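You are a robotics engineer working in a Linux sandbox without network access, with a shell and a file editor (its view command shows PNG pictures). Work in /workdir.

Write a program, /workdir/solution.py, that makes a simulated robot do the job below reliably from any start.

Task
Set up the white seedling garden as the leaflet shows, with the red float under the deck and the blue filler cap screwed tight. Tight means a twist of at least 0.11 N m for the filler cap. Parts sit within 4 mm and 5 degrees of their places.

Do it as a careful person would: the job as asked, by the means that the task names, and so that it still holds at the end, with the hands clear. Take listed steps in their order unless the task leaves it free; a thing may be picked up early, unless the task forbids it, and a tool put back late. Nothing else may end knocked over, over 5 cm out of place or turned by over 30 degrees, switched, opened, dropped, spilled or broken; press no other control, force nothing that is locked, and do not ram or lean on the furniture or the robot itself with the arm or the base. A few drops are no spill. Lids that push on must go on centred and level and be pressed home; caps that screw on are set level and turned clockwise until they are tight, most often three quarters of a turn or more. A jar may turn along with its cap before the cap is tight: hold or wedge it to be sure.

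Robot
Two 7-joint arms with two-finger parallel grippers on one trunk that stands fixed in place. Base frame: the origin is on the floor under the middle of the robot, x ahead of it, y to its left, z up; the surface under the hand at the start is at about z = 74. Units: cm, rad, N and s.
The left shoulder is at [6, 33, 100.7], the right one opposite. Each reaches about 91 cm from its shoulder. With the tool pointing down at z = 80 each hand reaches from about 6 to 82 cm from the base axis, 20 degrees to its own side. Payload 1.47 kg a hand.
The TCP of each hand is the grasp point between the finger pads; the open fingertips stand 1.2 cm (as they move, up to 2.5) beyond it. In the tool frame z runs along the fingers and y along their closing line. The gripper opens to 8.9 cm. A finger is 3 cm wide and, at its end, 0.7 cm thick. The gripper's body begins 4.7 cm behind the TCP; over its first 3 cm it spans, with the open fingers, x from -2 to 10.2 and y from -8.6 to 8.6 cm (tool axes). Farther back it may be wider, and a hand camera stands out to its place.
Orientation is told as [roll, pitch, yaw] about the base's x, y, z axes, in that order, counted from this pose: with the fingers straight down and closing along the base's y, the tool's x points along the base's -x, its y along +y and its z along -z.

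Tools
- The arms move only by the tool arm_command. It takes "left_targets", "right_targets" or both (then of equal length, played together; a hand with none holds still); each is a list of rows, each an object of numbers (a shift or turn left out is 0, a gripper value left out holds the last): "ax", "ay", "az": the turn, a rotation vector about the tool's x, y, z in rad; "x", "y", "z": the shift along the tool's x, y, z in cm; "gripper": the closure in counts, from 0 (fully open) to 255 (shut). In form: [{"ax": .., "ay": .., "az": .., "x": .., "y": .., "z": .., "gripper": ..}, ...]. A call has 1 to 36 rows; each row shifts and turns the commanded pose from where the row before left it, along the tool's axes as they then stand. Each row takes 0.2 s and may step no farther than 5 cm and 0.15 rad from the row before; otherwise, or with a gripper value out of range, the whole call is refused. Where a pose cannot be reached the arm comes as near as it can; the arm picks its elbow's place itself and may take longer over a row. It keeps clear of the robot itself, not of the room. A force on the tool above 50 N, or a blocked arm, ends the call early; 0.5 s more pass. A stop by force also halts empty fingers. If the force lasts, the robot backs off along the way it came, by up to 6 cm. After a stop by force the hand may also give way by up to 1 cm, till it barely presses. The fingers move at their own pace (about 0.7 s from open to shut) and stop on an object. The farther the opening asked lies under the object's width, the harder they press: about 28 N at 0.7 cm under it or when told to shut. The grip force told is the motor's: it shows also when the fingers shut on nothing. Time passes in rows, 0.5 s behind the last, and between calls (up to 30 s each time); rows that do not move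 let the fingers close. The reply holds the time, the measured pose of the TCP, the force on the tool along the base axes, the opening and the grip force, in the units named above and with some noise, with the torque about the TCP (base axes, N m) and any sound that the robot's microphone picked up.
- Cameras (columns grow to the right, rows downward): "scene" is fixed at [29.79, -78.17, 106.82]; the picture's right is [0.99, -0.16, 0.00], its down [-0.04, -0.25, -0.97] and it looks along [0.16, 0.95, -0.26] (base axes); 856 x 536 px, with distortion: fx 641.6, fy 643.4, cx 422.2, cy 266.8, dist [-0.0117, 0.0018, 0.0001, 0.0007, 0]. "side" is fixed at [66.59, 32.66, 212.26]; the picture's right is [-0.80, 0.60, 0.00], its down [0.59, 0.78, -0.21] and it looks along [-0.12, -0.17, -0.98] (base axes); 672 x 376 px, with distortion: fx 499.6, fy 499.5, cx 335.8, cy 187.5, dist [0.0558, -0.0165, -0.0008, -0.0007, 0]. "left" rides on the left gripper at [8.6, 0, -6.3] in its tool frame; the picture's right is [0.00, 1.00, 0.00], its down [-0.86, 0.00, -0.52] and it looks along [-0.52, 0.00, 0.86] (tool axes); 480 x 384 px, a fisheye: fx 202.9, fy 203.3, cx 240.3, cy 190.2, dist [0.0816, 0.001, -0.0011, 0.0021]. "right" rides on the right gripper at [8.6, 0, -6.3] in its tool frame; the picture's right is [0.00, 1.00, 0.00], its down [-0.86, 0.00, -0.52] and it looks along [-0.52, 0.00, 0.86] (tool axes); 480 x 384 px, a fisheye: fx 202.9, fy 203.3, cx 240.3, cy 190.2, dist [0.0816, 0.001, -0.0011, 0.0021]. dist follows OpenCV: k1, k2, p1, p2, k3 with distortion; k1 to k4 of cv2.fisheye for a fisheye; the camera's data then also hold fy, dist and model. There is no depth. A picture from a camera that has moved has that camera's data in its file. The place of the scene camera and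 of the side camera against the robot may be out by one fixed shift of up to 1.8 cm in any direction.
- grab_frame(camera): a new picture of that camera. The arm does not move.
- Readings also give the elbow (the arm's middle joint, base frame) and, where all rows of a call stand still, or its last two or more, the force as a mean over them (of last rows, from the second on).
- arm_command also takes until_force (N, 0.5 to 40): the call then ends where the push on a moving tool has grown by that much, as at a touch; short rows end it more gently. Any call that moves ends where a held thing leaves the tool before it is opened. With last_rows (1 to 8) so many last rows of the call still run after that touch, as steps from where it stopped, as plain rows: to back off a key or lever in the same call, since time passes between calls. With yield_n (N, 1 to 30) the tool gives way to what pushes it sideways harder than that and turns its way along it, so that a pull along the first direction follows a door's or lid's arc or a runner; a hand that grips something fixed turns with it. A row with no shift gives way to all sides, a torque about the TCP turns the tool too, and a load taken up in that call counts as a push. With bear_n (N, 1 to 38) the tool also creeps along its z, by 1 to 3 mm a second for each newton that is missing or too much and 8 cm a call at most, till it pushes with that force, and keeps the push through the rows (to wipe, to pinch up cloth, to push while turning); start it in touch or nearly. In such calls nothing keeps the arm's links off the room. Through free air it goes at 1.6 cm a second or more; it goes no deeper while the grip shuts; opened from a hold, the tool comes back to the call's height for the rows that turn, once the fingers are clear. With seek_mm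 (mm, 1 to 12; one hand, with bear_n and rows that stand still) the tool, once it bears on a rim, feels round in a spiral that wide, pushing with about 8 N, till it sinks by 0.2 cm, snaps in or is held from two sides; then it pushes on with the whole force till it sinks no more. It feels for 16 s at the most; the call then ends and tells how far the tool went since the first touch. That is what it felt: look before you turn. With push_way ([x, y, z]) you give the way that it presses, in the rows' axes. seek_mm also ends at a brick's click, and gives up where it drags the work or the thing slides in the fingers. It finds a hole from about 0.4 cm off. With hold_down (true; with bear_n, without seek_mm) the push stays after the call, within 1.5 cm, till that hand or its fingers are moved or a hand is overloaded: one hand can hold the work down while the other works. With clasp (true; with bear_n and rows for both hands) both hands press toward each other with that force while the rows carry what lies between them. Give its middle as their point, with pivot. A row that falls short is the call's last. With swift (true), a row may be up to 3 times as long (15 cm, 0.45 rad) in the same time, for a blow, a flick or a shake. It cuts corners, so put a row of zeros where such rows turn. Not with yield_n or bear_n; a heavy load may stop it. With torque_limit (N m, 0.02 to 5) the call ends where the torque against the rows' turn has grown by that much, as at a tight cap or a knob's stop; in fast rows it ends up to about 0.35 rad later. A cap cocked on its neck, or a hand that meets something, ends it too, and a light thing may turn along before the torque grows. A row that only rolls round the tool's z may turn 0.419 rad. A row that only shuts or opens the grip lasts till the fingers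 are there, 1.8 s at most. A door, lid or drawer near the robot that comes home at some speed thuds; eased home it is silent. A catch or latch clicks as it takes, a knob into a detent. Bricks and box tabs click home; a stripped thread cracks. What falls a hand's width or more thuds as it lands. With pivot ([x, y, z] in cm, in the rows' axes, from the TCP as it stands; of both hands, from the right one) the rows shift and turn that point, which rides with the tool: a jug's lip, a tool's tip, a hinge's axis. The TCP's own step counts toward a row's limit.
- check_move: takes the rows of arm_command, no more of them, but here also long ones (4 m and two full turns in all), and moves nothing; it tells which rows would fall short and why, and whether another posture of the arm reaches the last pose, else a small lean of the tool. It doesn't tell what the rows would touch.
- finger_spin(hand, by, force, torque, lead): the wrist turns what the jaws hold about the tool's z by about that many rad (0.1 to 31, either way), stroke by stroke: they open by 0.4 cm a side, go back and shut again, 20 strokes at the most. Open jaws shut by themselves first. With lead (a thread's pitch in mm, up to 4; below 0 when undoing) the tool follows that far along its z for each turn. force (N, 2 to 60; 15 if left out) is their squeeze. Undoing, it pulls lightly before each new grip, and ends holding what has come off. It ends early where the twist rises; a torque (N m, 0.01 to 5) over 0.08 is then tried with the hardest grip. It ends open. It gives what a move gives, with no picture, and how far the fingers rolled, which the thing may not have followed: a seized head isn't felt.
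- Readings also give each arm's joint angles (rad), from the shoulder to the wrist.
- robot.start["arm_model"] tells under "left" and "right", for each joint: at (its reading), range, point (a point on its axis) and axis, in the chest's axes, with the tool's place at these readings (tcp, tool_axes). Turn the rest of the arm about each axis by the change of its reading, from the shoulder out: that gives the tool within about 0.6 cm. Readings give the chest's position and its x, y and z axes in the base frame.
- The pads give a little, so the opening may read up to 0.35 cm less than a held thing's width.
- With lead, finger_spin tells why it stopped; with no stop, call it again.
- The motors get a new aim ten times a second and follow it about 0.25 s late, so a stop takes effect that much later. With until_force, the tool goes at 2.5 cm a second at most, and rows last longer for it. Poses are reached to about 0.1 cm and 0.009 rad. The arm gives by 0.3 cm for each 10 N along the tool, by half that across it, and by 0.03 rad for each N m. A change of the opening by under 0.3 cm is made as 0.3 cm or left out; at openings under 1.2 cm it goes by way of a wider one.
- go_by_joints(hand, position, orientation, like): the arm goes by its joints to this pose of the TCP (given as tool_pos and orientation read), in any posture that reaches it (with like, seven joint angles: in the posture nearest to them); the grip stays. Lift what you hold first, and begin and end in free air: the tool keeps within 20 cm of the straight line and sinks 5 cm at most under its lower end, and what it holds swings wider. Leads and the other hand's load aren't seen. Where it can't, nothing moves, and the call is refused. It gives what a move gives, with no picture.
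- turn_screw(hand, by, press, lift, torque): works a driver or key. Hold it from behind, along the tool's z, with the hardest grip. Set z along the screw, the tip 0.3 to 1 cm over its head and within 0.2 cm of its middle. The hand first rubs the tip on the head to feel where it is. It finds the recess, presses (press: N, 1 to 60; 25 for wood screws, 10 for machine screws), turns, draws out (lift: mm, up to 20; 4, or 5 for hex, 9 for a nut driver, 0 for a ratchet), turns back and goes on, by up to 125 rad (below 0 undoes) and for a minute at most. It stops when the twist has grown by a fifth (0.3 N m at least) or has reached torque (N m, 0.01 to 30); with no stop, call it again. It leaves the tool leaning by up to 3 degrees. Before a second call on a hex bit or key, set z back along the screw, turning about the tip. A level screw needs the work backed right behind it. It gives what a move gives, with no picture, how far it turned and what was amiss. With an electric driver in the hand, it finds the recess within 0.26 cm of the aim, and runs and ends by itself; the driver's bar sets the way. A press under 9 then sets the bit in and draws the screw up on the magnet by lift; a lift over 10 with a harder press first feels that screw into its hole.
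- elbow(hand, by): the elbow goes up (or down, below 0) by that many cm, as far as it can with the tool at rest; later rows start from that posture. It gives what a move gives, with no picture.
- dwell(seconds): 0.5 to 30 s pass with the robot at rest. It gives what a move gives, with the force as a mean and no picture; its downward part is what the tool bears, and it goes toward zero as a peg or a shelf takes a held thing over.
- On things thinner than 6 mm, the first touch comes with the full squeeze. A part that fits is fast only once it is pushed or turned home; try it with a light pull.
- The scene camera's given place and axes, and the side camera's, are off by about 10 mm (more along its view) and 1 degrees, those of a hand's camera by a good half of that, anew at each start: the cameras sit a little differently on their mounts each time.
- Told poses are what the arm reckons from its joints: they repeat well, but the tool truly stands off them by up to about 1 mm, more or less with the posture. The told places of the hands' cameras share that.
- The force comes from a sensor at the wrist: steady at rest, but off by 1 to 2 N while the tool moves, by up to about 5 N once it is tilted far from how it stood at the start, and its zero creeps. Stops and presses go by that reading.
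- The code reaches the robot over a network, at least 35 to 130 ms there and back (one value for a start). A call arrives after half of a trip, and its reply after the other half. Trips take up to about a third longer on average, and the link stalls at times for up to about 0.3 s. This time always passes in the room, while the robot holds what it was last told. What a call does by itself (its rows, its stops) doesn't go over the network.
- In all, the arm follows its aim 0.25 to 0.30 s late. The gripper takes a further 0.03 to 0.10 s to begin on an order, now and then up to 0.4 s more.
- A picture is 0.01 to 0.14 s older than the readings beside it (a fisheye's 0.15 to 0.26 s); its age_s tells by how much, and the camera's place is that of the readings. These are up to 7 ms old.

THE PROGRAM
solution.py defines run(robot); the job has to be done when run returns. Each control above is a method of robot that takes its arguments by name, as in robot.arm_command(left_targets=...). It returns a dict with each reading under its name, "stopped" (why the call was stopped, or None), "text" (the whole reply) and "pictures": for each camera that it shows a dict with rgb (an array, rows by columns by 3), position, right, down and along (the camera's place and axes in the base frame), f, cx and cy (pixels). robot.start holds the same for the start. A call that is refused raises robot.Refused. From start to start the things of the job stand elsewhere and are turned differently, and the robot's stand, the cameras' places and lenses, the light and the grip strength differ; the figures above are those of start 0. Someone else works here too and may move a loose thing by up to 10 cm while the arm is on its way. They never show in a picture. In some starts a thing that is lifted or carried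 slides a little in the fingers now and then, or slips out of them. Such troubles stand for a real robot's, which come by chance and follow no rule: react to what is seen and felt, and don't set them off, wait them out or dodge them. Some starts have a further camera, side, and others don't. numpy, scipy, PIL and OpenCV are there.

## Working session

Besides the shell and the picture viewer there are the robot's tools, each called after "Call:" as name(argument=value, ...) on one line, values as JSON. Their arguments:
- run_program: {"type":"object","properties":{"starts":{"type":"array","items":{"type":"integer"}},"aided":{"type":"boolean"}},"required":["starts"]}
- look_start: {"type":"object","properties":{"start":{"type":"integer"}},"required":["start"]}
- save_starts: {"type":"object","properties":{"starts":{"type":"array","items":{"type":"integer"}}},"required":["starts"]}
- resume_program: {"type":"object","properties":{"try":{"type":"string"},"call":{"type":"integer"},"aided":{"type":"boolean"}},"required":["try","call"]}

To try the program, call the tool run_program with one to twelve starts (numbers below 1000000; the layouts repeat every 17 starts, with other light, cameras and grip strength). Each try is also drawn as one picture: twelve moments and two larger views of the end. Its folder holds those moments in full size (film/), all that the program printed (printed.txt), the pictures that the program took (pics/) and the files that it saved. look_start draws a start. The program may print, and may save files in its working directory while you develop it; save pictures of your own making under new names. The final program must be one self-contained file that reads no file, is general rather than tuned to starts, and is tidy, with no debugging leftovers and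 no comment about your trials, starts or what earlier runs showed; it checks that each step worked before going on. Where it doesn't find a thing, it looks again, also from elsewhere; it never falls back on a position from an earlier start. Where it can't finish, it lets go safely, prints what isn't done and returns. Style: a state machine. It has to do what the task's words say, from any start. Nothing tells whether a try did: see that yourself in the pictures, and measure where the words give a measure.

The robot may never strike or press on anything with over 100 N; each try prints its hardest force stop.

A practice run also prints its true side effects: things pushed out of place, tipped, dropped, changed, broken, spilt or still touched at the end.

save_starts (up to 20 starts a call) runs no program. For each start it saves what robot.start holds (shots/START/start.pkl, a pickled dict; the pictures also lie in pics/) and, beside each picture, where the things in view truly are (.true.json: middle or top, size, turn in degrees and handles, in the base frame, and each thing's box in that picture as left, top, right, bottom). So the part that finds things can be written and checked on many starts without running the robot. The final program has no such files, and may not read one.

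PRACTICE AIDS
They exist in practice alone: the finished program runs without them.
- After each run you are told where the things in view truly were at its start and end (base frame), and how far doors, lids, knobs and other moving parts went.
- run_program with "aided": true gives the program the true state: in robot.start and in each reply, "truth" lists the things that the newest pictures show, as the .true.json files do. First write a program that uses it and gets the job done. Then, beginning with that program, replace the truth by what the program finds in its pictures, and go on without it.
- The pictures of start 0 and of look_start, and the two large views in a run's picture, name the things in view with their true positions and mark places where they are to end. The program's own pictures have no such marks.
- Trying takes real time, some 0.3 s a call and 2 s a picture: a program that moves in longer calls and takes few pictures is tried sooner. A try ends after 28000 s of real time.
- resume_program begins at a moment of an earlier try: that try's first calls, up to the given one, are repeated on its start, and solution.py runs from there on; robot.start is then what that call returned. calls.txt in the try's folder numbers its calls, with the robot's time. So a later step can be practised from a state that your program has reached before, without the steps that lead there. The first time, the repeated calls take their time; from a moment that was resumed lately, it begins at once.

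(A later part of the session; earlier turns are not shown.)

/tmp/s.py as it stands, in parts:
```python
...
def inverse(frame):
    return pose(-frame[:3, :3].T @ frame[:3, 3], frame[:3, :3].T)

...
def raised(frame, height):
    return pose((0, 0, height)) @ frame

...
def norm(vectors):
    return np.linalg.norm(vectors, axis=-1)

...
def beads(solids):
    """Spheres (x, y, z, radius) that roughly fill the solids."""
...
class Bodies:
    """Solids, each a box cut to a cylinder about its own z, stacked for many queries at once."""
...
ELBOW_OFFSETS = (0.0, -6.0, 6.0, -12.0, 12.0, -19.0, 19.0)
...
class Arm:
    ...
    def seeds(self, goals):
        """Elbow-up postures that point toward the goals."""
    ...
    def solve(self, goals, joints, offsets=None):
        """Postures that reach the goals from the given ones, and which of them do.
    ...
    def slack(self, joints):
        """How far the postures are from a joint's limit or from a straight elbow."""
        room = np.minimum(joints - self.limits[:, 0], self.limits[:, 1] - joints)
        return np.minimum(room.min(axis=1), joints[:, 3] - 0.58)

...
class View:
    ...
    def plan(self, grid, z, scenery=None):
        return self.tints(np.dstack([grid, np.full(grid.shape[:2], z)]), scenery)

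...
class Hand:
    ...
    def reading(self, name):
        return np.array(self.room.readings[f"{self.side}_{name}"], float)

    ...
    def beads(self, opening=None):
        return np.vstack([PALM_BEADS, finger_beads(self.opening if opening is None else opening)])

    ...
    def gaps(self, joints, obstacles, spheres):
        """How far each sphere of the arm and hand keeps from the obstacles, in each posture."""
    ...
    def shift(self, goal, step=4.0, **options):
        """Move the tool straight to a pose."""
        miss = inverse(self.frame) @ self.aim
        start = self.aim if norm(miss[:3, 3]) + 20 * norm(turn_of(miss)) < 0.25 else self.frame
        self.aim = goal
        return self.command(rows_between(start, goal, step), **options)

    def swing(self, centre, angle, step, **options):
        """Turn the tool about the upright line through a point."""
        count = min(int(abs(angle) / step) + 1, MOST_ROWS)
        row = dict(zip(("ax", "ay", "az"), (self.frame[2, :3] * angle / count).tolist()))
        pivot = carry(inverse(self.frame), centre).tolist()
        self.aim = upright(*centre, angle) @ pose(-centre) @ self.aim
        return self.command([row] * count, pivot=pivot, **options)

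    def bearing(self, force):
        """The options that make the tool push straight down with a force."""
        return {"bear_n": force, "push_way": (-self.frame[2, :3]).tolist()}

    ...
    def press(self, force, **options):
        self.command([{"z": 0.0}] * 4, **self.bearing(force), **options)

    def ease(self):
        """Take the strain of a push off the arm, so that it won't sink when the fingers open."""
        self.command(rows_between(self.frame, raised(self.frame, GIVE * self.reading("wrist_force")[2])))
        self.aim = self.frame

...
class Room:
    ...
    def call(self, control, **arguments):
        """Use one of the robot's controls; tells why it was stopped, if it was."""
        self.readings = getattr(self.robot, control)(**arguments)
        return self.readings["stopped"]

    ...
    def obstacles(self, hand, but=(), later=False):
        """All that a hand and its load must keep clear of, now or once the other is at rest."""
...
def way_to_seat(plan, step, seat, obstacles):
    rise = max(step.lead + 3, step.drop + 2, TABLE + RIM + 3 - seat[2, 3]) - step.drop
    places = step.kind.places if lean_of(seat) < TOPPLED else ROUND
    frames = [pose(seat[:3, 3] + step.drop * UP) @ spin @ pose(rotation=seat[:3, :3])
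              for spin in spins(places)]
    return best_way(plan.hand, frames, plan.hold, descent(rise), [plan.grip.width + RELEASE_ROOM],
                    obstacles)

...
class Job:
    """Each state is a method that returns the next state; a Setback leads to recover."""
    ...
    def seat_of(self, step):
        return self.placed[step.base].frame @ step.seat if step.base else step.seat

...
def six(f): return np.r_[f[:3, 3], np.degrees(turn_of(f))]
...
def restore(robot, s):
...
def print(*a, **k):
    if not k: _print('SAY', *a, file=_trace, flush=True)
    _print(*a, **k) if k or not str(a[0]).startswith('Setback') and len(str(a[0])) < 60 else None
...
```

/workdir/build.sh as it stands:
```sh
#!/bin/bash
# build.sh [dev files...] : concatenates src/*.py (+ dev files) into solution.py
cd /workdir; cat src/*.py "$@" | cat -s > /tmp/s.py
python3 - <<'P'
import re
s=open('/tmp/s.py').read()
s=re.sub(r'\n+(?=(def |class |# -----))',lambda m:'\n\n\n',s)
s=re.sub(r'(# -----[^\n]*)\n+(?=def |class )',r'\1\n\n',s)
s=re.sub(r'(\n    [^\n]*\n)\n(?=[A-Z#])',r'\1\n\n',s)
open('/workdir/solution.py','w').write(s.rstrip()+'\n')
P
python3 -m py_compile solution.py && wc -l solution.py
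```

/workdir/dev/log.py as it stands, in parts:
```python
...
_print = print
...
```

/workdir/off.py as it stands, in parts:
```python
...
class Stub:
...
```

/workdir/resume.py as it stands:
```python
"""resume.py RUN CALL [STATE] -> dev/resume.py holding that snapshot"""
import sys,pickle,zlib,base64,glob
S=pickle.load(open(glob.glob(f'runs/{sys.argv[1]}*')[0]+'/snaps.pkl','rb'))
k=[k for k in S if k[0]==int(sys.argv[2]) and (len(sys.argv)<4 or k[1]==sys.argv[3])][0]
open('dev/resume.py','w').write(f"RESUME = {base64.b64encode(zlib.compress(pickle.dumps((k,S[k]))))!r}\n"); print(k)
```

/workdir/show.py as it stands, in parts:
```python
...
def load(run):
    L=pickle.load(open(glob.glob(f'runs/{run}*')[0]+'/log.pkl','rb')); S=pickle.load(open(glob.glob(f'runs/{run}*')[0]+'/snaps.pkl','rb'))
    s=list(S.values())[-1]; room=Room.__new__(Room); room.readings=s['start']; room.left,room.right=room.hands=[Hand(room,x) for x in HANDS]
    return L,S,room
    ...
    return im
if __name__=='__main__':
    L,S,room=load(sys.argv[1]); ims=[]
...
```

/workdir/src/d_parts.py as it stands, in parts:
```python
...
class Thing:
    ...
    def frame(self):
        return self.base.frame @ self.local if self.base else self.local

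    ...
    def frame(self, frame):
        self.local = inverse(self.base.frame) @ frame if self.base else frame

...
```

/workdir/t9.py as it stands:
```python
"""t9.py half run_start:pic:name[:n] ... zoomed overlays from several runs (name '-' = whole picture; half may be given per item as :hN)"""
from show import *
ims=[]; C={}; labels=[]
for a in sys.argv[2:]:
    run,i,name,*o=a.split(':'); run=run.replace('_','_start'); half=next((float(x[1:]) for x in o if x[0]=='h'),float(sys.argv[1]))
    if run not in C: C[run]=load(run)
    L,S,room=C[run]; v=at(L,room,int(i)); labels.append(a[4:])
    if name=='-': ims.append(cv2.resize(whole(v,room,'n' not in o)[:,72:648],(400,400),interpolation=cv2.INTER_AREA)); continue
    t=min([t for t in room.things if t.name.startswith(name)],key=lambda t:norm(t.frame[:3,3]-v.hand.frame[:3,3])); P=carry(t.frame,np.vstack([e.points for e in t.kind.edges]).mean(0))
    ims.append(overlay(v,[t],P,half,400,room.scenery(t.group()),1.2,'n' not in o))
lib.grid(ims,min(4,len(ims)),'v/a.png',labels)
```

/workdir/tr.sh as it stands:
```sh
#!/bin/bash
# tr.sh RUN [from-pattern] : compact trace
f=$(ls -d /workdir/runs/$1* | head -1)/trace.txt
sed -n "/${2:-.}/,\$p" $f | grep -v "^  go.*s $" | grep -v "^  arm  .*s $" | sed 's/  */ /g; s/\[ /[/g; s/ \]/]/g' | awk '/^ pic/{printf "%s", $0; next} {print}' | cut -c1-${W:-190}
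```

```bash
cd /workdir && W=200 ./tr.sh 028_start86 | sed -n '/APPROACH.*float/,/TIGHTEN/p' | head -70
```

```text
[46] APPROACH t=78 float [38.75 -28.94] right cost 0.5 tilt 0.00
 pic 16 fit float 0.88 90 d [0.06 0.09 0. 0. 0. -0.04] e [0.1 -0.1 0.]
[50] GRASP t=98
 arm {'until_force': 4.0} [38.78,-28.87,85.87] m[-0.03 -0.01 0.] F [0.2,-0.3,-0.2] T [0.05,0.03,0.01] w 2.55 g 0.1 el -33.39 2.2s 
 pic 17 fit float 0.88 182 d [0.01 0. 0. 0. 0. -0.] e [0.1 -0.1 0.]
 arm {'until_force': 4.0} [38.77,-28.87,82.35] m[-0.05 -0.01 -0.02] F [0.1,-0.3,-0.3] T [0.05,0.02,0.01] w 2.55 g 0.0 el -33.1 2.3s 
 pic 18 fit float 0.89 279 d [-0.02 -0.01 0. 0. 0. -0.01] e [0.1 -0.1 0.]
[60] CARRY t=109
[65] AIM t=116
 pic 19 fit float 0.91 53 d [0.01 -0.02 0.03 0.04 -0.13 0.] e [0. -0. -0.]
 fit tank 0.78 268 d [0.03 0.1 0. 0. 0. 0.08] e [0.1 -0. 0.]
 arm {'until_force': 4.0} [64.23,0.69,85.31] m[-0. -0. -0.02] F [-0.1,-0.6,-0.4] T [0.1,-0.02,0.01] w 0.64 g 27.9 el -20.69 4.7s 
 pic 20 fit float 0.89 100 d [-0.01 0.01 0.03 -0.01 -0.13 0.] e [0. -0. -0.1]
 fit tank 0.72 415 d [-0.01 -0.02 0. 0. 0. -0.02] e [0.1 -0. 0.]
 arm {'until_force': 4.0} [64.24,0.68,85.31] m[0.01 -0. -0.05] F [-0.1,-0.7,-0.4] T [0.12,-0.02,0.01] w 0.64 g 27.6 el -20.69 1.2s 
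[71] SEAT t=124
 arm {'until_force': 4.0} [64.25,0.68,83.04] m[0.02 -0. -0.02] F [0.0,-0.6,-0.6] T [0.08,0.0,0.01] w 0.64 g 27.7 el -20.49 3.1s 
[72] RELEASE t=128 off [0.02 -0.04 0.08 -0.23 -0.36 -90.18]
[74] CHECK t=130
 pic 21 fit tank 0.72 296 d [0.07 -0.05 0. 0. 0. -0.12] e [0.2 -0.1 0.]
 pic 22 pic 23 fit tank 0.74 893 d [-0.05 0.01 0. 0. 0. 0.04] e [0.1 -0.1 0.]
 fit float 0.89 212 d [0.06 0.02 -0.15 0.02 -0.08 -0.] e [0.1 -0. -0.2]
 fit float 0.90 207 d [0.06 0.03 -0.24 0.13 -0.08 0.] e [0.1 -0. -0.3]
[83] CHOOSE t=145
[83] APPROACH t=145 deck [39.6 -10.02] right cost 1.3 tilt 0.15
 pic 24 pic 25 fit tank 0.73 528 d [0.01 -0.01 0. 0. 0. 0.03] e [0.1 -0.1 0.]
 pic 26 fit deck 0.84 266 d [0.02 0.01 -0. 0. 0. -0.04] e [0.1 -0. -0.]
[93] GRASP t=162
 arm {'until_force': 4.0} [35.8,-9.77,81.37] m[-0.01 0. -0.02] F [-0.3,-0.1,0.1] T [0.02,-0.05,0.02] w 3.04 g 0.1 el -28.9 2.3s 
 pic 27 fit deck 0.83 513 d [0.02 0.01 -0. 0. 0. -0.1] e [0.1 -0. -0.]
 arm {'until_force': 4.0} [35.83,-9.76,77.89] m[-0. 0. 0.] F [-0.1,-0.3,-0.5] T [0.02,-0.01,0.0] w 3.04 g 0.1 el -27.31 2.3s 
 pic 28 fit deck 0.81 690 d [0.01 -0. -0. 0. 0. 0.04] e [0.1 -0. -0.]
[103] CARRY t=173
[107] AIM t=179
 pic 29 fit deck 0.72 159 d [0.01 -0.16 0.01 -0.25 0.1 -0.12] e [0.2 0. -0.]
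 best deck 0.72 160 d [0.01 -0.16 0. -0.28 0.1 -0.12] lean 0.01 e [0.2 0. -0.]
 arm {'until_force': 4.0} [59.44,-11.46,87.27] m[-0.04 -0.04 -0.05] F [0.0,0.2,-1.3] T [-0.02,0.04,0.01] w 1.2 g 27.6 el -25.01 2.1s 
 pic 30 fit deck 0.70 308 d [0.02 -0.02 0. -0.13 -0.17 -0.13] e [0.1 -0. -0.]
 best deck 0.71 311 d [0.02 -0.03 -0.01 -0.2 -0.2 -0.14] lean 0.00 e [0.1 -0. -0.]
 arm {'until_force': 4.0} [59.44,-11.46,87.27] m[-0.01 -0.06 -0.04] F [0.2,-0.3,-1.6] T [0.04,0.07,0.0] w 1.2 g 28.0 el -25.0 1.6s 
[113] SEAT t=185
 arm {'until_force': 4.0} [59.42,-11.44,83.91] m[-0.03 -0.04 0.4] F [0.6,-0.6,-0.5] T [0.23,0.04,0.01] w 1.2 g 28.2 el -24.51 4.5s stopped in row 19d): the force on the tool changed by as much as was 
 arm {'bear_n': 6} [59.5,-11.41,83.9] m[0.08 0.03 -0.01] F [-0.6,-0.8,4.4] T [0.05,0.07,0.02] w 1.2 g 27.5 el -24.59 1.5s 
[116] RELEASE t=192 off [-0.02 0.05 0.01 0.16 0.31 0.01]
[118] CHECK t=195
 pic 31 fit tank 0.83 269 d [0.04 0.03 0. 0. 0. -0.1] e [0.2 -0.1 0.]
 pic 32 pic 33 fit tank 0.83 1044 d [-0.01 -0.02 0. 0. 0. 0.09] e [0.2 -0.1 0.]
 fit deck 0.87 398 d [0.02 0. 0. 0.11 -0.01 -0.02] e [0.2 0. 0.]
 fit deck 0.87 402 d [0.02 0.01 0.01 0.54 -0. -0.03] e [0.2 0. 0.]
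[127] CHOOSE t=211
[127] APPROACH t=211 filler cap [38.09 -41.94] right cost 0.4 tilt 0.00
 pic 34 fit cap 0.92 47 d [-0.07 -0.02 0. 0. 0. 0.01]
[131] GRASP t=217
 arm {'until_force': 4.0} [38.02,-41.96,80.64] m[-0. -0. 0.01] F [0.4,-0.8,-0.1] T [0.12,0.05,0.01] w 5.24 g 0.0 el -33.32 2.3s 
 pic 35 fit cap 0.93 92 d [-0. 0. 0. 0. 0. 0.]
 arm {'until_force': 4.0} [38.04,-41.95,77.15] m[0.02 0.01 0.02] F [0.4,-0.8,-0.3] T [0.13,0.05,0.0] w 5.24 g 0.0 el -34.31 2.2s 
 pic 36 fit cap 0.92 135 d [0.01 0.01 0. 0. 0. 0.]
[141] CARRY t=229
[145] AIM t=235
 pic 37 fit cap 0.76 24 d [0.01 -0.07 0.01 0.06 -0. -0.]
 fit tank 0.79 224 d [-0.09 0.02 0. 0. 0. 0.2] e [0.1 -0.1 0.]
 arm {'until_force': 4.0} [64.85,-23.65,86.13] m[-0.06 -0. 0.] F [0.2,-0.3,-0.3] T [0.04,0.03,0.0] w 3.52 g 27.8 el -29.9 2.6s 
 pic 38 fit cap 0.90 56 d [0.02 -0.05 -0.03 0.04 -0.1 -0.]
 fit tank 0.82 438 d [-0. 0.01 0. 0. 0. 0.01] e [0.1 -0. 0.]
 arm {'until_force': 4.0} [64.86,-23.65,86.14] m[-0.01 -0.06 0.05] F [0.4,-0.4,-0.6] T [0.06,0.05,0.0] w 3.52 g 27.9 el -29.9 1.1s 
[151] SEAT t=241
 arm {'until_force': 4.0} [64.91,-23.59,85.36] m[0.04 0. 1.27] F [0.2,-0.4,0.2] T [0.06,0.0,0.01] w 3.52 g 27.9 el -29.79 1.9s stopped in row 6 ): the force on the tool changed by as much as was asked
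 arm {'bear_n': 7,'seek_mm': 4} [64.93,-23.56,84.48] m[0.02 0.03 -0.88] F [-0.8,-0.8,0.0] T [0.1,-0.08,0.0] w 3.52 g 27.7 el -29.69 3.4s stopped in row 4 ): it sank and bears again,or is held from two
 ! [('the right tool went since the first touch', [-0.02, 0.0, -0.86])]
[154] TIGHTEN t=247 off [-0.03 0.03 0.69 -0.09 0.61 149.84]
```

```bash
cd /workdir && W=200 ./tr.sh 028_start87 '^\[14[0-9]\]' | head -40; sed -n '/^\[155\] TIGHTEN/,/SAY/p' runs/028_start87/trace.txt | tail -12 | cut -c1-200
```

```text
[141] CARRY t=216
[146] AIM t=222
 pic 37 fit cap 0.79 23 d [-0.01 -0.01 -0.02 0.01 -0.17 0.]
 fit tank 0.75 285 d [-0.05 0.04 0. 0. 0. 0.28] e [0.1 0.1 0.]
 arm {'until_force': 4.0} [69.22,-22.83,86.01] m[-0.03 -0.03 -0.04] F [0.3,0.0,0.0] T [0.0,0.04,0.0] w 3.52 g 28.3 el -29.5 1.7s 
 pic 38 fit cap 0.82 48 d [-0. -0.03 -0. 0.02 -0.16 0.]
 fit tank 0.72 499 d [0.01 -0.01 0. 0. 0. -0.04] e [0.1 0.1 0.]
 arm {'until_force': 4.0} [69.23,-22.83,86.08] m[-0. -0.04 0.03] F [0.2,0.1,0.0] T [-0.01,0.04,0.0] w 3.52 g 28.1 el -29.5 1.1s 
[152] SEAT t=227
 arm {'until_force': 4.0} [69.22,-22.79,84.41] m[-0.01 -0. 0.36] F [0.1,0.0,0.7] T [0.07,0.05,-0.01] w 3.52 g 27.8 el -29.5 2.7s stopped in row 10d): the force on the tool changed by as much as was as
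 arm {'bear_n': 7} [69.26,-22.77,84.41] m[0.04 0.02 0.] F [-1.8,-1.2,6.9] T [0.16,0.14,0.01] w 3.52 g 27.6 el -29.38 1.4s 
[155] TIGHTEN t=232 off [-0.03 0.04 0.66 0.2 -0.04 135.03]
SAY Setback: the cap doesn't get tight
[323] RECOVER t=393
 arm {'until_force': 8} [69.26,-22.8,86.87] m[-0.01 -0.03 -0.03] F [0.3,-0.3,-1.7] T [-0.11,0.03,-0.01] w 3.52 g 27.8 el -29.71 1.8s 
[324] EXAMINE t=394
 pic 39 pic 40 pic 41 pic 42 pic 43 fit cap 0.54 94 d [-0.11 -0.06 -0.37 0.05 -0.75 0.]
 best cap 0.60 102 d [-0.14 -0.07 -0.43 0.06 0.03 0.] lean 0.01
[340] CARRY t=415
[341] AIM t=421
 pic 44 fit cap 0.82 24 d [-0.03 -0. -0.11 0. -0.46 -0.]
 fit tank 0.47 171 d [0.05 -0.05 0. 0. 0. 0.22] e [0.1 0. 0.]
 arm {'until_force': 4.0} [69.25,-22.9,85.61] m[0.02 -0.02 -0.] F [0.0,-0.6,0.3] T [0.26,-0.02,-0.02] w 3.52 g 27.7 el -29.2 1.8s 
 pic 45 fit cap 0.82 46 d [0.06 -0.01 -0.07 0.01 -0.25 0.]
 fit tank 0.51 339 d [-0.01 0.02 0. 0. 0. -0.] e [0.1 0. 0.]
 arm {'until_force': 4.0} [69.28,-22.82,85.55] m[0.02 -0.01 0.] F [-0.1,-0.8,-0.1] T [0.3,-0.03,-0.02] w 3.52 g 28.0 el -29.11 1.0s 
[347] SEAT t=426
 arm {'until_force': 4.0} [69.36,-22.87,84.96] m[0.1 -0.06 1.41] F [0.3,-0.2,0.2] T [0.2,-0.09,-0.02] w 3.52 g 27.5 el -29.09 1.8s stopped in row 6 ): the force on the tool changed by as much as was a
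 arm {'bear_n': 7,'seek_mm': 4} [69.02,-22.41,84.35] m[-0.34 0.46 -0.61] F [1.5,-0.2,0.4] T [0.08,0.14,-0.01] w 3.52 g 28.5 el -28.9 5.0s stopped in row 4 ): it sank and bears again,or is held from tw
 ! [('the right tool went since the first touch', [-0.31, 0.4, -0.58])]
[351] EXAMINE t=436
 pic 46 pic 47 pic 48 pic 49 pic 50 fit cap 0.63 100 d [-0. -0.01 0.05 -0.01 -0.21 0.]
 best cap 0.65 103 d [0.12 -0.01 0.13 0. -6.71 0.] lean 0.11
[367] CARRY t=459
[368] AIM t=465
 pic 51 fit cap 0.72 21 d [0.05 -0.01 -0.02 0. -0.04 0.]
 best cap 0.84 24 d [0.31 0. -0.1 -0. -4.52 -0.] lean 0.08
 fit tank 0.50 123 d [-0.03 0.02 0. 0. 0. -0.96] e [0.2 0. 0.]
 arm {'until_force': 4.0} [69.05,-22.99,85.57] m[0.01 -0.01 -0.01] F [0.2,-0.5,-1.5] T [0.0,-0.11,0.0] w 3.52 g 27.9 el -29.3 1.9s 
 pic 52 fit cap 0.81 45 d [0.05 0.01 -0.06 -0.01 -0.25 0.]
  arm  [69.35,-22.77,83.88] m[-0.01  0.    0.  ] F [-0.1,0.0,0.1] T [-0.01,-0.01,-0.01] w 4.32 g 0.0 el -29.5 1.1s 
  arm  [69.24,-22.82,84.02] m[-0.05 -0.03  0.09] F [0.5,-0.3,0.1] T [0.05,0.08,-0.02] w 4.32 g 0.1 el -29.58 0.8s 
  arm  [69.24,-22.82,83.99] m[-0.05 -0.03  0.06] F [0.3,-0.3,0.1] T [0.04,0.06,-0.02] w 4.32 g 0.1 el -29.58 0.8s 
  arm  [69.23,-22.82,83.99] m[-0.06 -0.03  0.06] F [0.3,-0.3,0.1] T [0.05,0.06,-0.02] w 4.32 g 0.1 el -29.58 0.8s 
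  arm  [69.24,-22.84,84.0] m[-0.05 -0.05  0.07] F [0.5,-0.6,0.3] T [0.04,0.05,-0.03] w 3.52 g 28.1 el -29.58 1.0s 
  arm  [69.24,-22.83,84.0] m[-0.05 -0.04  0.07] F [0.5,-0.7,0.5] T [0.03,0.05,-0.03] w 3.52 g 27.5 el -29.58 0.8s 
  arm  [69.24,-22.83,84.0] m[0. 0. 0.] F [0.2,-0.3,0.1] T [0.04,0.03,-0.02] w 4.32 g 0.1 el -29.58 1.0s 
  arm  [69.27,-22.79,83.88] m[-0.02 -0.   -0.05] F [0.3,-0.3,0.1] T [0.03,0.07,-0.03] w 4.32 g 0.0 el -29.58 0.9s 
  arm  [69.26,-22.76,83.9] m[-0.03  0.03 -0.03] F [0.3,-0.1,0.2] T [0.01,0.07,-0.02] w 4.32 g 0.1 el -29.58 0.8s 
  arm  [69.27,-22.76,83.89] m[-0.02  0.03 -0.04] F [0.3,0.0,0.2] T [-0.01,0.07,-0.02] w 4.32 g 0.1 el -29.58 0.8s 
  arm  [69.27,-22.77,83.9] m[-0.02  0.02 -0.03] F [0.5,-0.1,0.4] T [-0.02,0.08,-0.01] w 3.52 g 27.7 el -29.58 1.0s 
SAY Setback: the cap doesn't get tight
```

```bash
cd /workdir && sed -n '/^\[155\] TIGHTEN/,/SAY/p' runs/028_start87/trace.txt | head -42 | sed 's/  */ /g' | cut -c1-170; sed -n '/^\[154\] TIGHTEN/,/SAY/p' runs/028_start86/trace.txt | head -24 | sed 's/  */ /g' | cut -c1-170
```

```text
[155] TIGHTEN t=232 off [ -0.03 0.04 0.66 0.2 -0.04 135.03]
 arm [69.26,-22.77,84.41] m[-0.01 0. 0. ] F [0.3,-0.1,0.9] T [0.02,-0.01,-0.01] w 3.52 g 27.4 el -29.38 0.8s 
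 arm [69.25,-22.77,84.4] m[-0.01 0. -0.01] F [-0.1,0.0,0.2] T [-0.01,0.0,-0.01] w 4.32 g 0.0 el -29.38 1.0s 
 arm [69.27,-22.77,84.01] m[-0.02 0.02 0.08] F [0.2,-0.1,0.0] T [-0.01,0.04,-0.01] w 4.32 g 0.1 el -29.4 0.8s 
 arm [69.22,-22.8,83.91] m[-0.07 -0.01 -0.02] F [0.0,0.4,-0.2] T [-0.06,0.02,-0.01] w 4.32 g 0.0 el -29.69 1.1s 
 arm [69.23,-22.8,83.96] m[-0.06 -0.01 0.03] F [0.0,0.1,0.3] T [-0.02,0.02,0.0] w 4.32 g 0.2 el -29.69 0.8s 
 arm [69.23,-22.8,83.96] m[-0.06 -0.01 0.03] F [0.0,0.2,0.1] T [-0.02,0.02,-0.01] w 3.52 g 27.9 el -29.69 1.0s 
 arm [69.23,-22.8,83.96] m[-0.06 -0.01 0.03] F [0.0,0.1,0.1] T [-0.02,0.03,-0.01] w 3.52 g 27.9 el -29.69 0.8s 
 arm [69.23,-22.8,83.96] m[0. 0. 0.] F [0.1,0.1,0.0] T [-0.02,0.03,0.0] w 4.32 g 0.0 el -29.69 1.0s 
 arm [69.31,-22.86,83.96] m[ 0.02 -0.07 0.03] F [-0.1,0.3,-0.2] T [-0.06,0.0,0.0] w 4.32 g 0.1 el -29.59 0.8s 
 arm [69.31,-22.85,83.96] m[ 0.02 -0.06 0.03] F [-0.1,0.4,-0.2] T [-0.07,0.0,0.0] w 4.32 g 0.0 el -29.59 0.9s 
 arm [69.31,-22.85,83.96] m[ 0.02 -0.06 0.03] F [-0.1,0.5,-0.1] T [-0.09,0.0,-0.01] w 4.32 g 0.0 el -29.59 0.8s 
 arm [69.29,-22.83,83.97] m[ 0. -0.04 0.04] F [-0.1,0.3,0.0] T [-0.05,0.02,-0.02] w 3.52 g 27.4 el -29.6 1.5s 
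 arm [69.29,-22.83,83.97] m[ 0. -0.04 0.04] F [-0.2,0.2,0.1] T [-0.05,0.0,-0.01] w 3.52 g 28.0 el -29.6 0.8s 
 arm [69.29,-22.83,83.97] m[0. 0. 0.] F [0.0,0.2,0.1] T [-0.04,0.01,-0.01] w 4.32 g 0.0 el -29.6 1.1s 
 arm [69.32,-22.74,83.94] m[0.03 0.05 0.01] F [0.4,0.3,-0.1] T [-0.04,0.07,-0.02] w 4.32 g 0.0 el -29.59 0.8s 
 arm [69.3,-22.73,83.94] m[0.01 0.06 0.01] F [0.3,0.2,-0.1] T [-0.04,0.04,-0.02] w 4.32 g 0.2 el -29.61 0.8s 
 arm [69.3,-22.73,83.94] m[0.01 0.06 0.01] F [0.3,0.2,-0.1] T [-0.04,0.05,-0.02] w 4.32 g 0.1 el -29.61 0.8s 
 arm [69.3,-22.73,83.94] m[0.01 0.06 0.01] F [0.2,-0.1,0.1] T [0.0,0.02,-0.01] w 3.52 g 27.5 el -29.61 1.0s 
 arm [69.3,-22.73,83.94] m[0.01 0.06 0.01] F [0.4,0.0,0.1] T [-0.02,0.05,-0.01] w 3.52 g 27.8 el -29.61 0.8s 
 arm [69.3,-22.73,83.94] m[0. 0. 0.] F [0.3,0.0,0.1] T [-0.02,0.04,-0.02] w 4.32 g 0.1 el -29.61 1.0s 
 arm [69.28,-22.85,83.95] m[-0.01 -0.06 0.02] F [0.2,-0.1,0.2] T [0.02,0.03,-0.02] w 4.32 g 0.2 el -29.69 0.9s 
 arm [69.27,-22.84,83.95] m[-0.02 -0.05 0.02] F [0.2,-0.1,0.0] T [0.0,0.04,-0.02] w 4.32 g 0.1 el -29.69 0.8s 
 arm [69.27,-22.85,83.95] m[-0.02 -0.06 0.02] F [0.3,0.0,0.3] T [0.01,0.05,-0.01] w 4.32 g 0.1 el -29.69 0.8s 
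 arm [69.28,-22.85,83.96] m[-0.01 -0.06 0.03] F [0.4,-0.3,0.3] T [0.0,0.04,-0.02] w 3.52 g 27.8 el -29.69 1.6s 
 arm [69.28,-22.85,83.96] m[-0.01 -0.06 0.03] F [0.5,-0.4,0.3] T [0.01,0.06,-0.02] w 3.52 g 28.0 el -29.69 0.9s 
 arm [69.27,-22.84,83.95] m[-0.01 0.01 -0.01] F [0.2,-0.1,0.2] T [0.01,0.04,-0.02] w 4.32 g 0.0 el -29.69 1.0s 
 arm [69.31,-22.75,83.96] m[0.02 0.04 0.03] F [-0.1,0.0,0.0] T [-0.01,0.0,-0.01] w 4.32 g 0.0 el -29.6 0.8s 
 arm [69.31,-22.74,83.96] m[0.02 0.05 0.03] F [0.0,-0.1,-0.1] T [0.0,0.01,-0.01] w 4.32 g 0.0 el -29.6 0.8s 
 arm [69.31,-22.74,83.96] m[0.02 0.05 0.03] F [0.0,0.1,0.0] T [-0.02,0.01,-0.01] w 4.32 g 0.1 el -29.6 0.8s 
 arm [69.31,-22.73,83.97] m[0.02 0.06 0.04] F [-0.3,0.2,0.2] T [-0.02,0.01,-0.02] w 3.52 g 27.9 el -29.6 1.7s 
 arm [69.31,-22.73,83.97] m[0.02 0.06 0.04] F [-0.3,0.2,0.3] T [-0.01,0.0,-0.01] w 3.52 g 27.9 el -29.6 0.9s 
 arm [69.31,-22.73,83.97] m[0. 0. 0.] F [-0.2,0.1,0.0] T [-0.02,-0.01,-0.02] w 4.32 g 0.0 el -29.6 1.0s 
 arm [69.26,-22.79,83.87] m[-0.03 -0. -0.06] F [0.1,0.1,-0.1] T [0.0,0.02,-0.01] w 4.32 g 0.0 el -29.79 0.8s 
 arm [69.27,-22.83,83.88] m[-0.02 -0.04 -0.05] F [0.3,-0.1,0.2] T [0.01,0.05,-0.01] w 4.32 g 0.1 el -29.79 0.8s 
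 arm [69.27,-22.83,83.88] m[-0.02 -0.04 -0.05] F [0.3,-0.1,0.1] T [0.01,0.05,-0.01] w 4.32 g 0.0 el -29.79 0.8s 
 arm [69.27,-22.83,83.89] m[-0.02 -0.04 -0.04] F [0.3,-0.3,0.1] T [0.03,0.06,-0.01] w 3.52 g 28.0 el -29.79 1.0s 
 arm [69.27,-22.83,83.89] m[-0.02 -0.04 -0.04] F [0.4,-0.3,0.2] T [0.02,0.06,-0.01] w 3.52 g 28.1 el -29.79 0.8s 
 arm [69.27,-22.82,83.88] m[ 0. 0.01 -0.01] F [0.3,-0.1,0.2] T [0.02,0.06,-0.02] w 4.32 g 0.1 el -29.79 1.1s 
 arm [69.28,-22.75,83.87] m[-0.01 0.04 -0.06] F [0.1,0.0,0.1] T [0.0,0.04,-0.01] w 4.32 g 0.0 el -29.6 0.8s 
 arm [69.29,-22.75,83.92] m[ 0. 0.04 -0.01] F [0.1,0.0,-0.1] T [-0.01,0.02,-0.01] w 4.32 g 0.1 el -29.6 0.8s 
 arm [69.29,-22.75,83.92] m[ 0. 0.04 -0.01] F [0.0,0.0,0.0] T [-0.01,0.02,-0.01] w 4.32 g 0.0 el -29.6 0.8s 
[154] TIGHTEN t=247 off [ -0.03 0.03 0.69 -0.09 0.61 149.84]
 arm {'torque_limit': 0.15,'bear_n': 6} [64.95,-23.57,84.45] m[-0.02 -0.01 -0.03] F [-4.5,-1.2,6.7] T [0.04,0.1,0.03] w 3.52 g 28.0 el -29.1 1.5s 
 arm [64.95,-23.57,84.45] m[0. 0. 0.] F [-0.3,-0.5,-0.1] T [0.05,0.02,0.0] w 3.52 g 27.8 el -29.1 0.8s 
 arm [65.04,-23.65,84.45] m[ 0.09 -0.08 0. ] F [0.4,-0.5,-0.4] T [0.06,0.06,0.0] w 4.37 g 0.1 el -29.08 1.1s 
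 arm [64.93,-23.56,83.96] m[-0.02 0.13 0.03] F [-0.1,-1.0,-0.1] T [0.15,-0.01,0.01] w 4.37 g 0.0 el -29.01 0.9s 
 arm [64.86,-23.69,83.95] m[-0.09 0. 0.02] F [-0.2,-1.0,-0.2] T [0.14,-0.04,-0.01] w 4.37 g 0.0 el -29.89 1.4s 
 arm [64.94,-23.65,83.91] m[-0.01 0.04 -0.02] F [-0.1,-0.7,0.1] T [0.11,-0.02,-0.01] w 4.37 g 0.1 el -29.81 0.9s 
 arm [64.91,-23.6,83.91] m[-0.04 0.09 -0.02] F [-1.0,-0.4,0.4] T [0.05,0.01,-0.02] w 3.52 g 28.1 el -29.81 1.0s 
 arm {'torque_limit': 0.15,'bear_n': 6} [64.93,-23.6,83.89] m[-0.02 0.09 -0.04] F [-6.1,-0.8,6.8] T [0.1,0.15,0.03] w 3.52 g 27.7 el -28.81 1.9s 
 arm [64.91,-23.6,83.89] m[-0.02 0. 0. ] F [-1.0,-0.7,-0.4] T [0.13,-0.04,0.02] w 3.52 g 27.8 el -28.81 0.9s 
 arm [64.99,-23.7,83.92] m[ 0.08 -0.1 0.03] F [0.3,-0.4,-0.7] T [0.06,0.03,0.01] w 4.37 g 0.0 el -28.81 1.0s 
 arm [64.99,-23.7,83.92] m[ 0.04 -0.01 -0.01] F [0.3,-0.6,-0.6] T [0.1,0.04,0.0] w 4.37 g 0.1 el -28.81 0.9s 
 arm [65.01,-23.71,83.92] m[ 0.06 -0.02 -0.01] F [0.1,-0.5,-1.0] T [0.08,-0.01,0.0] w 4.37 g 0.0 el -29.7 1.5s 
 arm [65.01,-23.74,83.94] m[ 0.06 -0.05 0.01] F [0.0,-0.4,-0.7] T [0.07,0.0,-0.01] w 4.37 g 0.2 el -29.7 0.9s 
 arm [64.98,-23.71,83.94] m[ 0.03 -0.02 0.01] F [0.1,-0.2,-0.5] T [0.05,0.02,0.02] w 3.56 g 28.1 el -29.69 1.1s 
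 arm {'torque_limit': 0.15,'bear_n': 6} [64.96,-23.7,83.92] m[ 0.01 -0.01 -0.01] F [-5.5,-0.7,7.0] T [0.04,0.15,0.03] w 3.56 g 27.8 el -28.71 1.8s 
 arm [64.95,-23.7,83.92] m[-0.01 0. 0. ] F [0.0,-0.5,-0.1] T [0.07,0.06,0.02] w 3.56 g 28.0 el -28.69 0.9s 
 arm [65.04,-23.75,83.91] m[ 0.09 -0.05 -0.01] F [0.4,-0.4,-0.4] T [0.06,0.06,0.01] w 4.37 g 0.0 el -28.7 1.1s 
 arm [65.04,-23.74,83.92] m[ 0.09 -0.05 -0.01] F [0.3,-0.5,-0.5] T [0.07,0.04,0.0] w 4.37 g 0.0 el -28.7 0.9s 
 arm [65.04,-23.71,83.97] m[ 0.09 -0.02 0.04] F [0.5,-0.8,-0.4] T [0.12,0.07,0.01] w 4.37 g 0.0 el -29.6 1.5s 
 arm [65.04,-23.69,83.95] m[0.09 0. 0.02] F [0.4,-0.9,-0.6] T [0.12,0.06,0.01] w 4.37 g 0.1 el -29.6 0.8s 
 arm [65.03,-23.69,83.96] m[0.08 0. 0.03] F [0.0,-0.7,-0.7] T [0.1,0.01,0.0] w 3.52 g 27.4 el -29.6 1.8s 
 arm {'torque_limit': 0.15,'bear_n': 6} [65.02,-23.68,83.93] m[ 0.07 0.01 -0. ] F [-3.4,-1.5,5.8] T [0.09,0.14,0.04] w 3.52 g 28.1 el -28.6 1.9s 
 arm [65.0,-23.68,83.93] m[-0.02 0. 0. ] F [0.0,-0.8,0.1] T [0.09,0.06,0.01] w 3.52 g 27.8 el -28.61 0.8s 
```

```bash
cd /workdir && cat > dev/x.py <<'E'

def tighten(job):
    hand = job.hand; centre = job.seat_of(job.step)[:3, 3]
    def rd(label):
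        job.room.call('dwell', seconds=0.6); _print(label, round(hand.frame[2, 3], 2), hand.reading('wrist_force'), hand.reading('torque'))
    z = hand.frame
    rd('seated')
    for h in (0.4, 0.8):
        hand.shift(raised(z, h), step=0.2); rd(f'up {h}')
    hand.shift(z, step=0.2); hand.press(6); hand.swing(centre, -0.15, 0.05, **hand.bearing(6)); hand.ease(); z = hand.frame; rd('turned')
    for h in (0.4, 0.8):
        hand.shift(raised(z, h), step=0.2); rd(f'up {h}')
    hand.shift(z, step=0.2); hand.press(6); hand.swing(centre, 0.3, 0.05, **hand.bearing(6)); hand.ease(); z = hand.frame; rd('turned back')
    for h in (0.4, 0.8):
        hand.shift(raised(z, h), step=0.2); rd(f'up {h}')
Job.tighten = tighten
E
python3 resume.py 028_start87 155 tighten && ./build.sh dev/log.py dev/resume.py dev/x.py
```

```text
(155, 'tighten')
2107 solution.py
```

Call:
resume_program(try="028_start87", call=155)

```text
start 87: the program ran to its end; ended at 260 s after 23 calls; force stops 0; side effects: garden cap is still touched; picture: runs/029_start87/film.png
truly, at the start (base frame, cm): garden tank middle [68.7, -10.6, 77.5], turned -93.0 degrees; level float middle [50.0, -27.3, 78.1], turned 56.0 degrees; garden deck middle [45.8, -7.7, 75.1], turned -89.0 degrees; net cup middle [78.5, 36.0, 76.5], turned 84.0 degrees; seedling plug middle [44.4, 29.1, 76.6], turned -170.0 degrees; clear dome middle [63.4, 19.8, 76.3], turned 75.0 degrees; kale marker middle [52.6, -35.9, 77.5], turned -91.0 degrees; net cup middle [41.3, 37.8, 76.5], turned 55.0 degrees; seedling plug middle [70.3, 16.9, 76.6], turned 82.0 degrees; clear dome middle [80.4, 13.5, 76.3], turned 56.0 degrees; basil marker middle [57.6, -35.9, 77.5], turned -91.0 degrees; net cup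 middle [49.1, 15.6, 76.5], turned -176.0 degrees; seedling plug middle [56.1, 26.5, 76.6], turned 116.0 degrees; clear dome middle [55.3, 38.6, 76.3], turned 85.0 degrees; chard marker middle [47.6, -35.8, 77.5], turned -91.0 degrees; lamp post middle [64.2, -33.3, 83.5], turned -91.0 degrees
truly, at the end (base frame, cm): garden tank middle [68.7, -10.6, 77.5], turned -93.0 degrees; level float middle [70.5, 1.5, 78.7], turned 8.0 degrees; garden deck middle [68.7, -10.5, 81.1], turned -93.0 degrees; net cup middle [78.5, 36.0, 76.5], turned 84.0 degrees; seedling plug middle [44.4, 29.1, 76.6], turned -170.0 degrees; clear dome middle [63.4, 19.8, 76.3], turned 75.0 degrees; kale marker middle [52.6, -35.9, 77.5], turned -91.0 degrees; net cup middle [41.3, 37.8, 76.5], turned 55.0 degrees; seedling plug middle [70.3, 16.9, 76.6], turned 82.0 degrees; clear dome middle [80.4, 13.5, 76.3], turned 56.0 degrees; basil marker middle [57.6, -35.9, 77.5], turned -91.0 degrees; net cup middle [49.1, 15.6, 76.5], turned -176.0 degrees; seedling plug middle [56.1, 26.5, 76.6], turned 116.0 degrees; clear dome middle [55.3, 38.6, 76.3], turned 85.0 degrees; chard marker middle [47.6, -35.8, 77.5], turned -91.0 degrees; lamp post middle [64.2, -33.3, 83.5], turned -91.0 degrees
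seated 84.42 [-0.4 -0.1  2.6] [ 0.    0.02 -0.01]
up 0.4 84.68 [ 0.3  0.  -1.6] [-0.17  0.03 -0.02]
up 0.8 85.05 [ 0.1  0.1 -1.8] [-0.18  0.   -0.01]
turned 84.41 [-0.2  0.   0. ] [ 0.   -0.01  0.  ]
up 0.4 84.71 [ 0.2  0.1 -1.4] [-0.19  0.02 -0.01]
up 0.8 85.13 [ 0.3 -0.2 -1.6] [-0.15  0.03 -0.01]
turned back 84.45 [0.2 0.3 0.2] [-0.06  0.04 -0.01]
up 0.4 84.74 [ 0.  -0.1 -0.1] [ 0.    0.   -0.02]
up 0.8 85.19 [ 0.1 -0.1 -0.4] [ 0.    0.03 -0.02]
```

```bash
cd /workdir
W=170 ./tr.sh 028_start80 'APPROACH.*deck' | head -14; cat > x3.py <<'E'
from show import *
def job_at(run,call,state):
    S=pickle.load(open(f'runs/{run}/snaps.pkl','rb')); return restore(Stub(),S[call,state])
if __name__=='__main__':
    j=job_at('028_start80',104,'carry'); room,hand=j.room,j.hand
    for hold in (j.plan.hold,inverse(j.part.local)):
        seat=j.seat_of(j.step); print(six(hold),way_to_seat(j.plan._replace(hold=hold),j.step,seat,room.obstacles(hand)).cost)
        for h in (0,5.7):
            goal=raised(seat,h)@hold; print(' wrist',norm(goal[:3,3]-24.7*goal[:3,2]-hand.arm.shoulder))
            q,g=hand.arm.solve(np.repeat(goal[None],7,0),hand.arm.seeds(np.repeat(goal[None],7,0)),np.array(ELBOW_OFFSETS)); print(g,hand.arm.slack(q),hand.gaps(q,Bodies(room.obstacles(hand)),hand.beads()).min(1))
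    print([t.name for t in j.targets],j.spots)
E
python3 x3.py; sed -n '/TIGHTEN/,/RELEASE/p' runs/028_start81/trace.txt | grep -c torque_limit; grep "APPROACH" runs/028_start8[013]/trace.txt | grep -o "start.*cost [4-9].*\|start.*cost [1-9][0-9].*" | cut -c1-150
```

```text
[84] APPROACH t=138 deck [47.2 -5.11] right cost 1.4 tilt 0.15
 pic 24 pic 25 fit tank 0.77 590 d [-0.03 -0.02 0. 0. 0. -0.06] e [0.1 -0.1 0.]
 pic 26 fit deck 0.82 247 d [0.01 0. -0. 0. 0. 0.05] e [0. -0.1 -0.]
[94] GRASP t=157
 arm {'until_force': 4.0} [43.43,-5.45,81.38] m[0.01 -0.03 -0.01] F [0.1,0.2,0.2] T [-0.03,0.0,-0.01] w 3.08 g 0.1 el -27.42 2.2s 
 pic 27 fit deck 0.82 467 d [0.02 0. -0. 0. 0. -0.01] e [0. -0.1 -0.]
 arm {'until_force': 4.0} [43.42,-5.37,77.91] m[-0.02 0.04 0.02] F [-0.2,0.3,-0.1] T [-0.05,-0.02,-0.02] w 3.08 g 0.0 el -26.09 2.2s 
 pic 28 fit deck 0.83 673 d [-0. 0. -0. 0. 0. -0.01] e [0. -0.1 -0.]
[104] CARRY t=168
SAY Setback: there is no way to put the deck anywhere
[104] RECOVER t=168
 arm {'until_force': 8} [43.34,-5.4,89.75] m[-0.02 0.03 -0.01] F [0.0,0.3,-1.4] T [-0.04,0.05,-0.01] w 1.2 g 28.3 el -29.79 1.8s 
[105] EXAMINE t=170
 pic 29 pic 30 pic 31 pic 32 fit deck 0.68 745 d [-0.04 -0.04 -0.04 -0.1 0.06 0.1] e [0.1 -0.1 0.]
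[   0.25   -3.8     3.89 -179.49    0.     13.49] 0.803615310082118
 wrist 65.74924547709838
[ True  True  True  True  True  True  True] [0.74 0.73 0.71 0.69 0.67 0.57 0.54] [0.04 0.04 0.04 0.04 0.04 0.04 0.04]
 wrist 66.65005075235311
[ True  True  True  True  True  True  True] [0.67 0.66 0.64 0.62 0.6  0.57 0.58] [5.74 5.74 5.74 5.74 5.74 5.74 5.74]
[  0.22  -3.8    3.85 179.46   0.34 -13.67] inf
 wrist 65.75059957204115
[ True  True  True  True  True  True  True] [0.74 0.73 0.71 0.69 0.67 0.57 0.54] [-0. -0. -0. -0. -0. -0. -0.]
 wrist 66.64738866333077
[ True  True  True  True  True  True  True] [0.67 0.66 0.64 0.62 0.6  0.57 0.58] [5.7 5.7 5.7 5.7 5.7 5.7 5.7]
['deck'] [array([[ 0.02,  1.  ,  0.  , 47.23],
       [-1.  ,  0.02,  0.  , -5.1 ],
       [ 0.  ,  0.  ,  1.  , 74.  ],
       [ 0.  ,  0.  ,  0.  ,  1.  ]]), array([[ -0.5 ,   0.87,   0.  ,  45.05],
       [ -0.87,  -0.5 ,   0.  , -33.49],
       [  0.  ,   0.  ,   1.  ,  74.  ],
       [  0.  ,   0.  ,   0.  ,   1.  ]])]
8
```

```bash
cd /workdir && W=200 ./tr.sh 028_start88 'APPROACH.*cap' | head -30; python3 t9.py 8 028_88:34:- 028_88:35:- 028_88:38:- 028_88:39:- 028_88:34:cap 028_88:35:cap:n 028_88:40:-:n 028_88:37:-:n
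```

```text
[128] APPROACH t=203 filler cap [85.32 -32.55] right cost 2.4 tilt 0.38 DRAW
 pic 34 fit cap 0.92 40 d [0.03 0.08 0. 0. 0. 0.]
[133] DRAW t=212
 arm {'until_force': 4.0} [84.79,-32.33,80.64] m[0. -0.01 0.06] F [0.2,-0.3,0.0] T [0.02,0.02,0.0] w 0.0 g 22.5 el -31.5 3.5s 
 arm {'until_force': 4.0} [84.86,-32.32,78.52] m[0.07 0. 0.64] F [-0.3,-0.2,0.5] T [0.0,-0.03,-0.01] w 0.0 g 22.2 el -31.49 3.4s stopped in row 14d): the force on the tool changed by as much as was as
 arm {'bear_n': 8} [79.86,-32.36,76.78] m[0. -0.04 -1.74] F [0.0,-0.2,-0.6] T [0.01,-0.05,0.0] w 0.0 g 22.9 el -31.1 3.2s 
 pic 35 fit cap 0.10 5 d [1.45 0.01 0. 0. 0. -0.02]
SAY Setback: the cap isn't where it was
[139] RECOVER t=226
[140] CHOOSE t=228
[140] SEARCH t=228
 pic 36 pic 37 pic 38 find cap lean 0.0 z 74 0.42[84.6 -32.]
 find cap lean 1.6 z 76 0.84[82.9 -32.] 0.83[84.7 -31.7] 0.82[84.7 -31.8]
 find cap lean 3.1 z 76 0.42[84.6 -32.]
 best cap 0.21 31 d [-1.56 -0.8 0.92 4.45 4.68 -0.] lean 0.11
 pic 39 pic 40 best cap 0.93 226 d [-0.03 0.01 0. 0. 0. 1.17] lean 1.57
 best cap 0.96 232 d [0.11 -0.01 0.03 -1.1 -0.89 0.] lean 1.56
 PIN cap True [83.78 -31.87 75.76] lean 1.57 
[159] CHOOSE t=264
SAY No hand has a way to take the cap.
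[159] FINISH t=264
SAY Not done: filler cap, net cup at the float's end, net cup in the middle, net cup at the cap's end, plug at the float's end, plug in the middle, plug at the cap's end, dome at the float's end, dome
cpu 42.024447223
```

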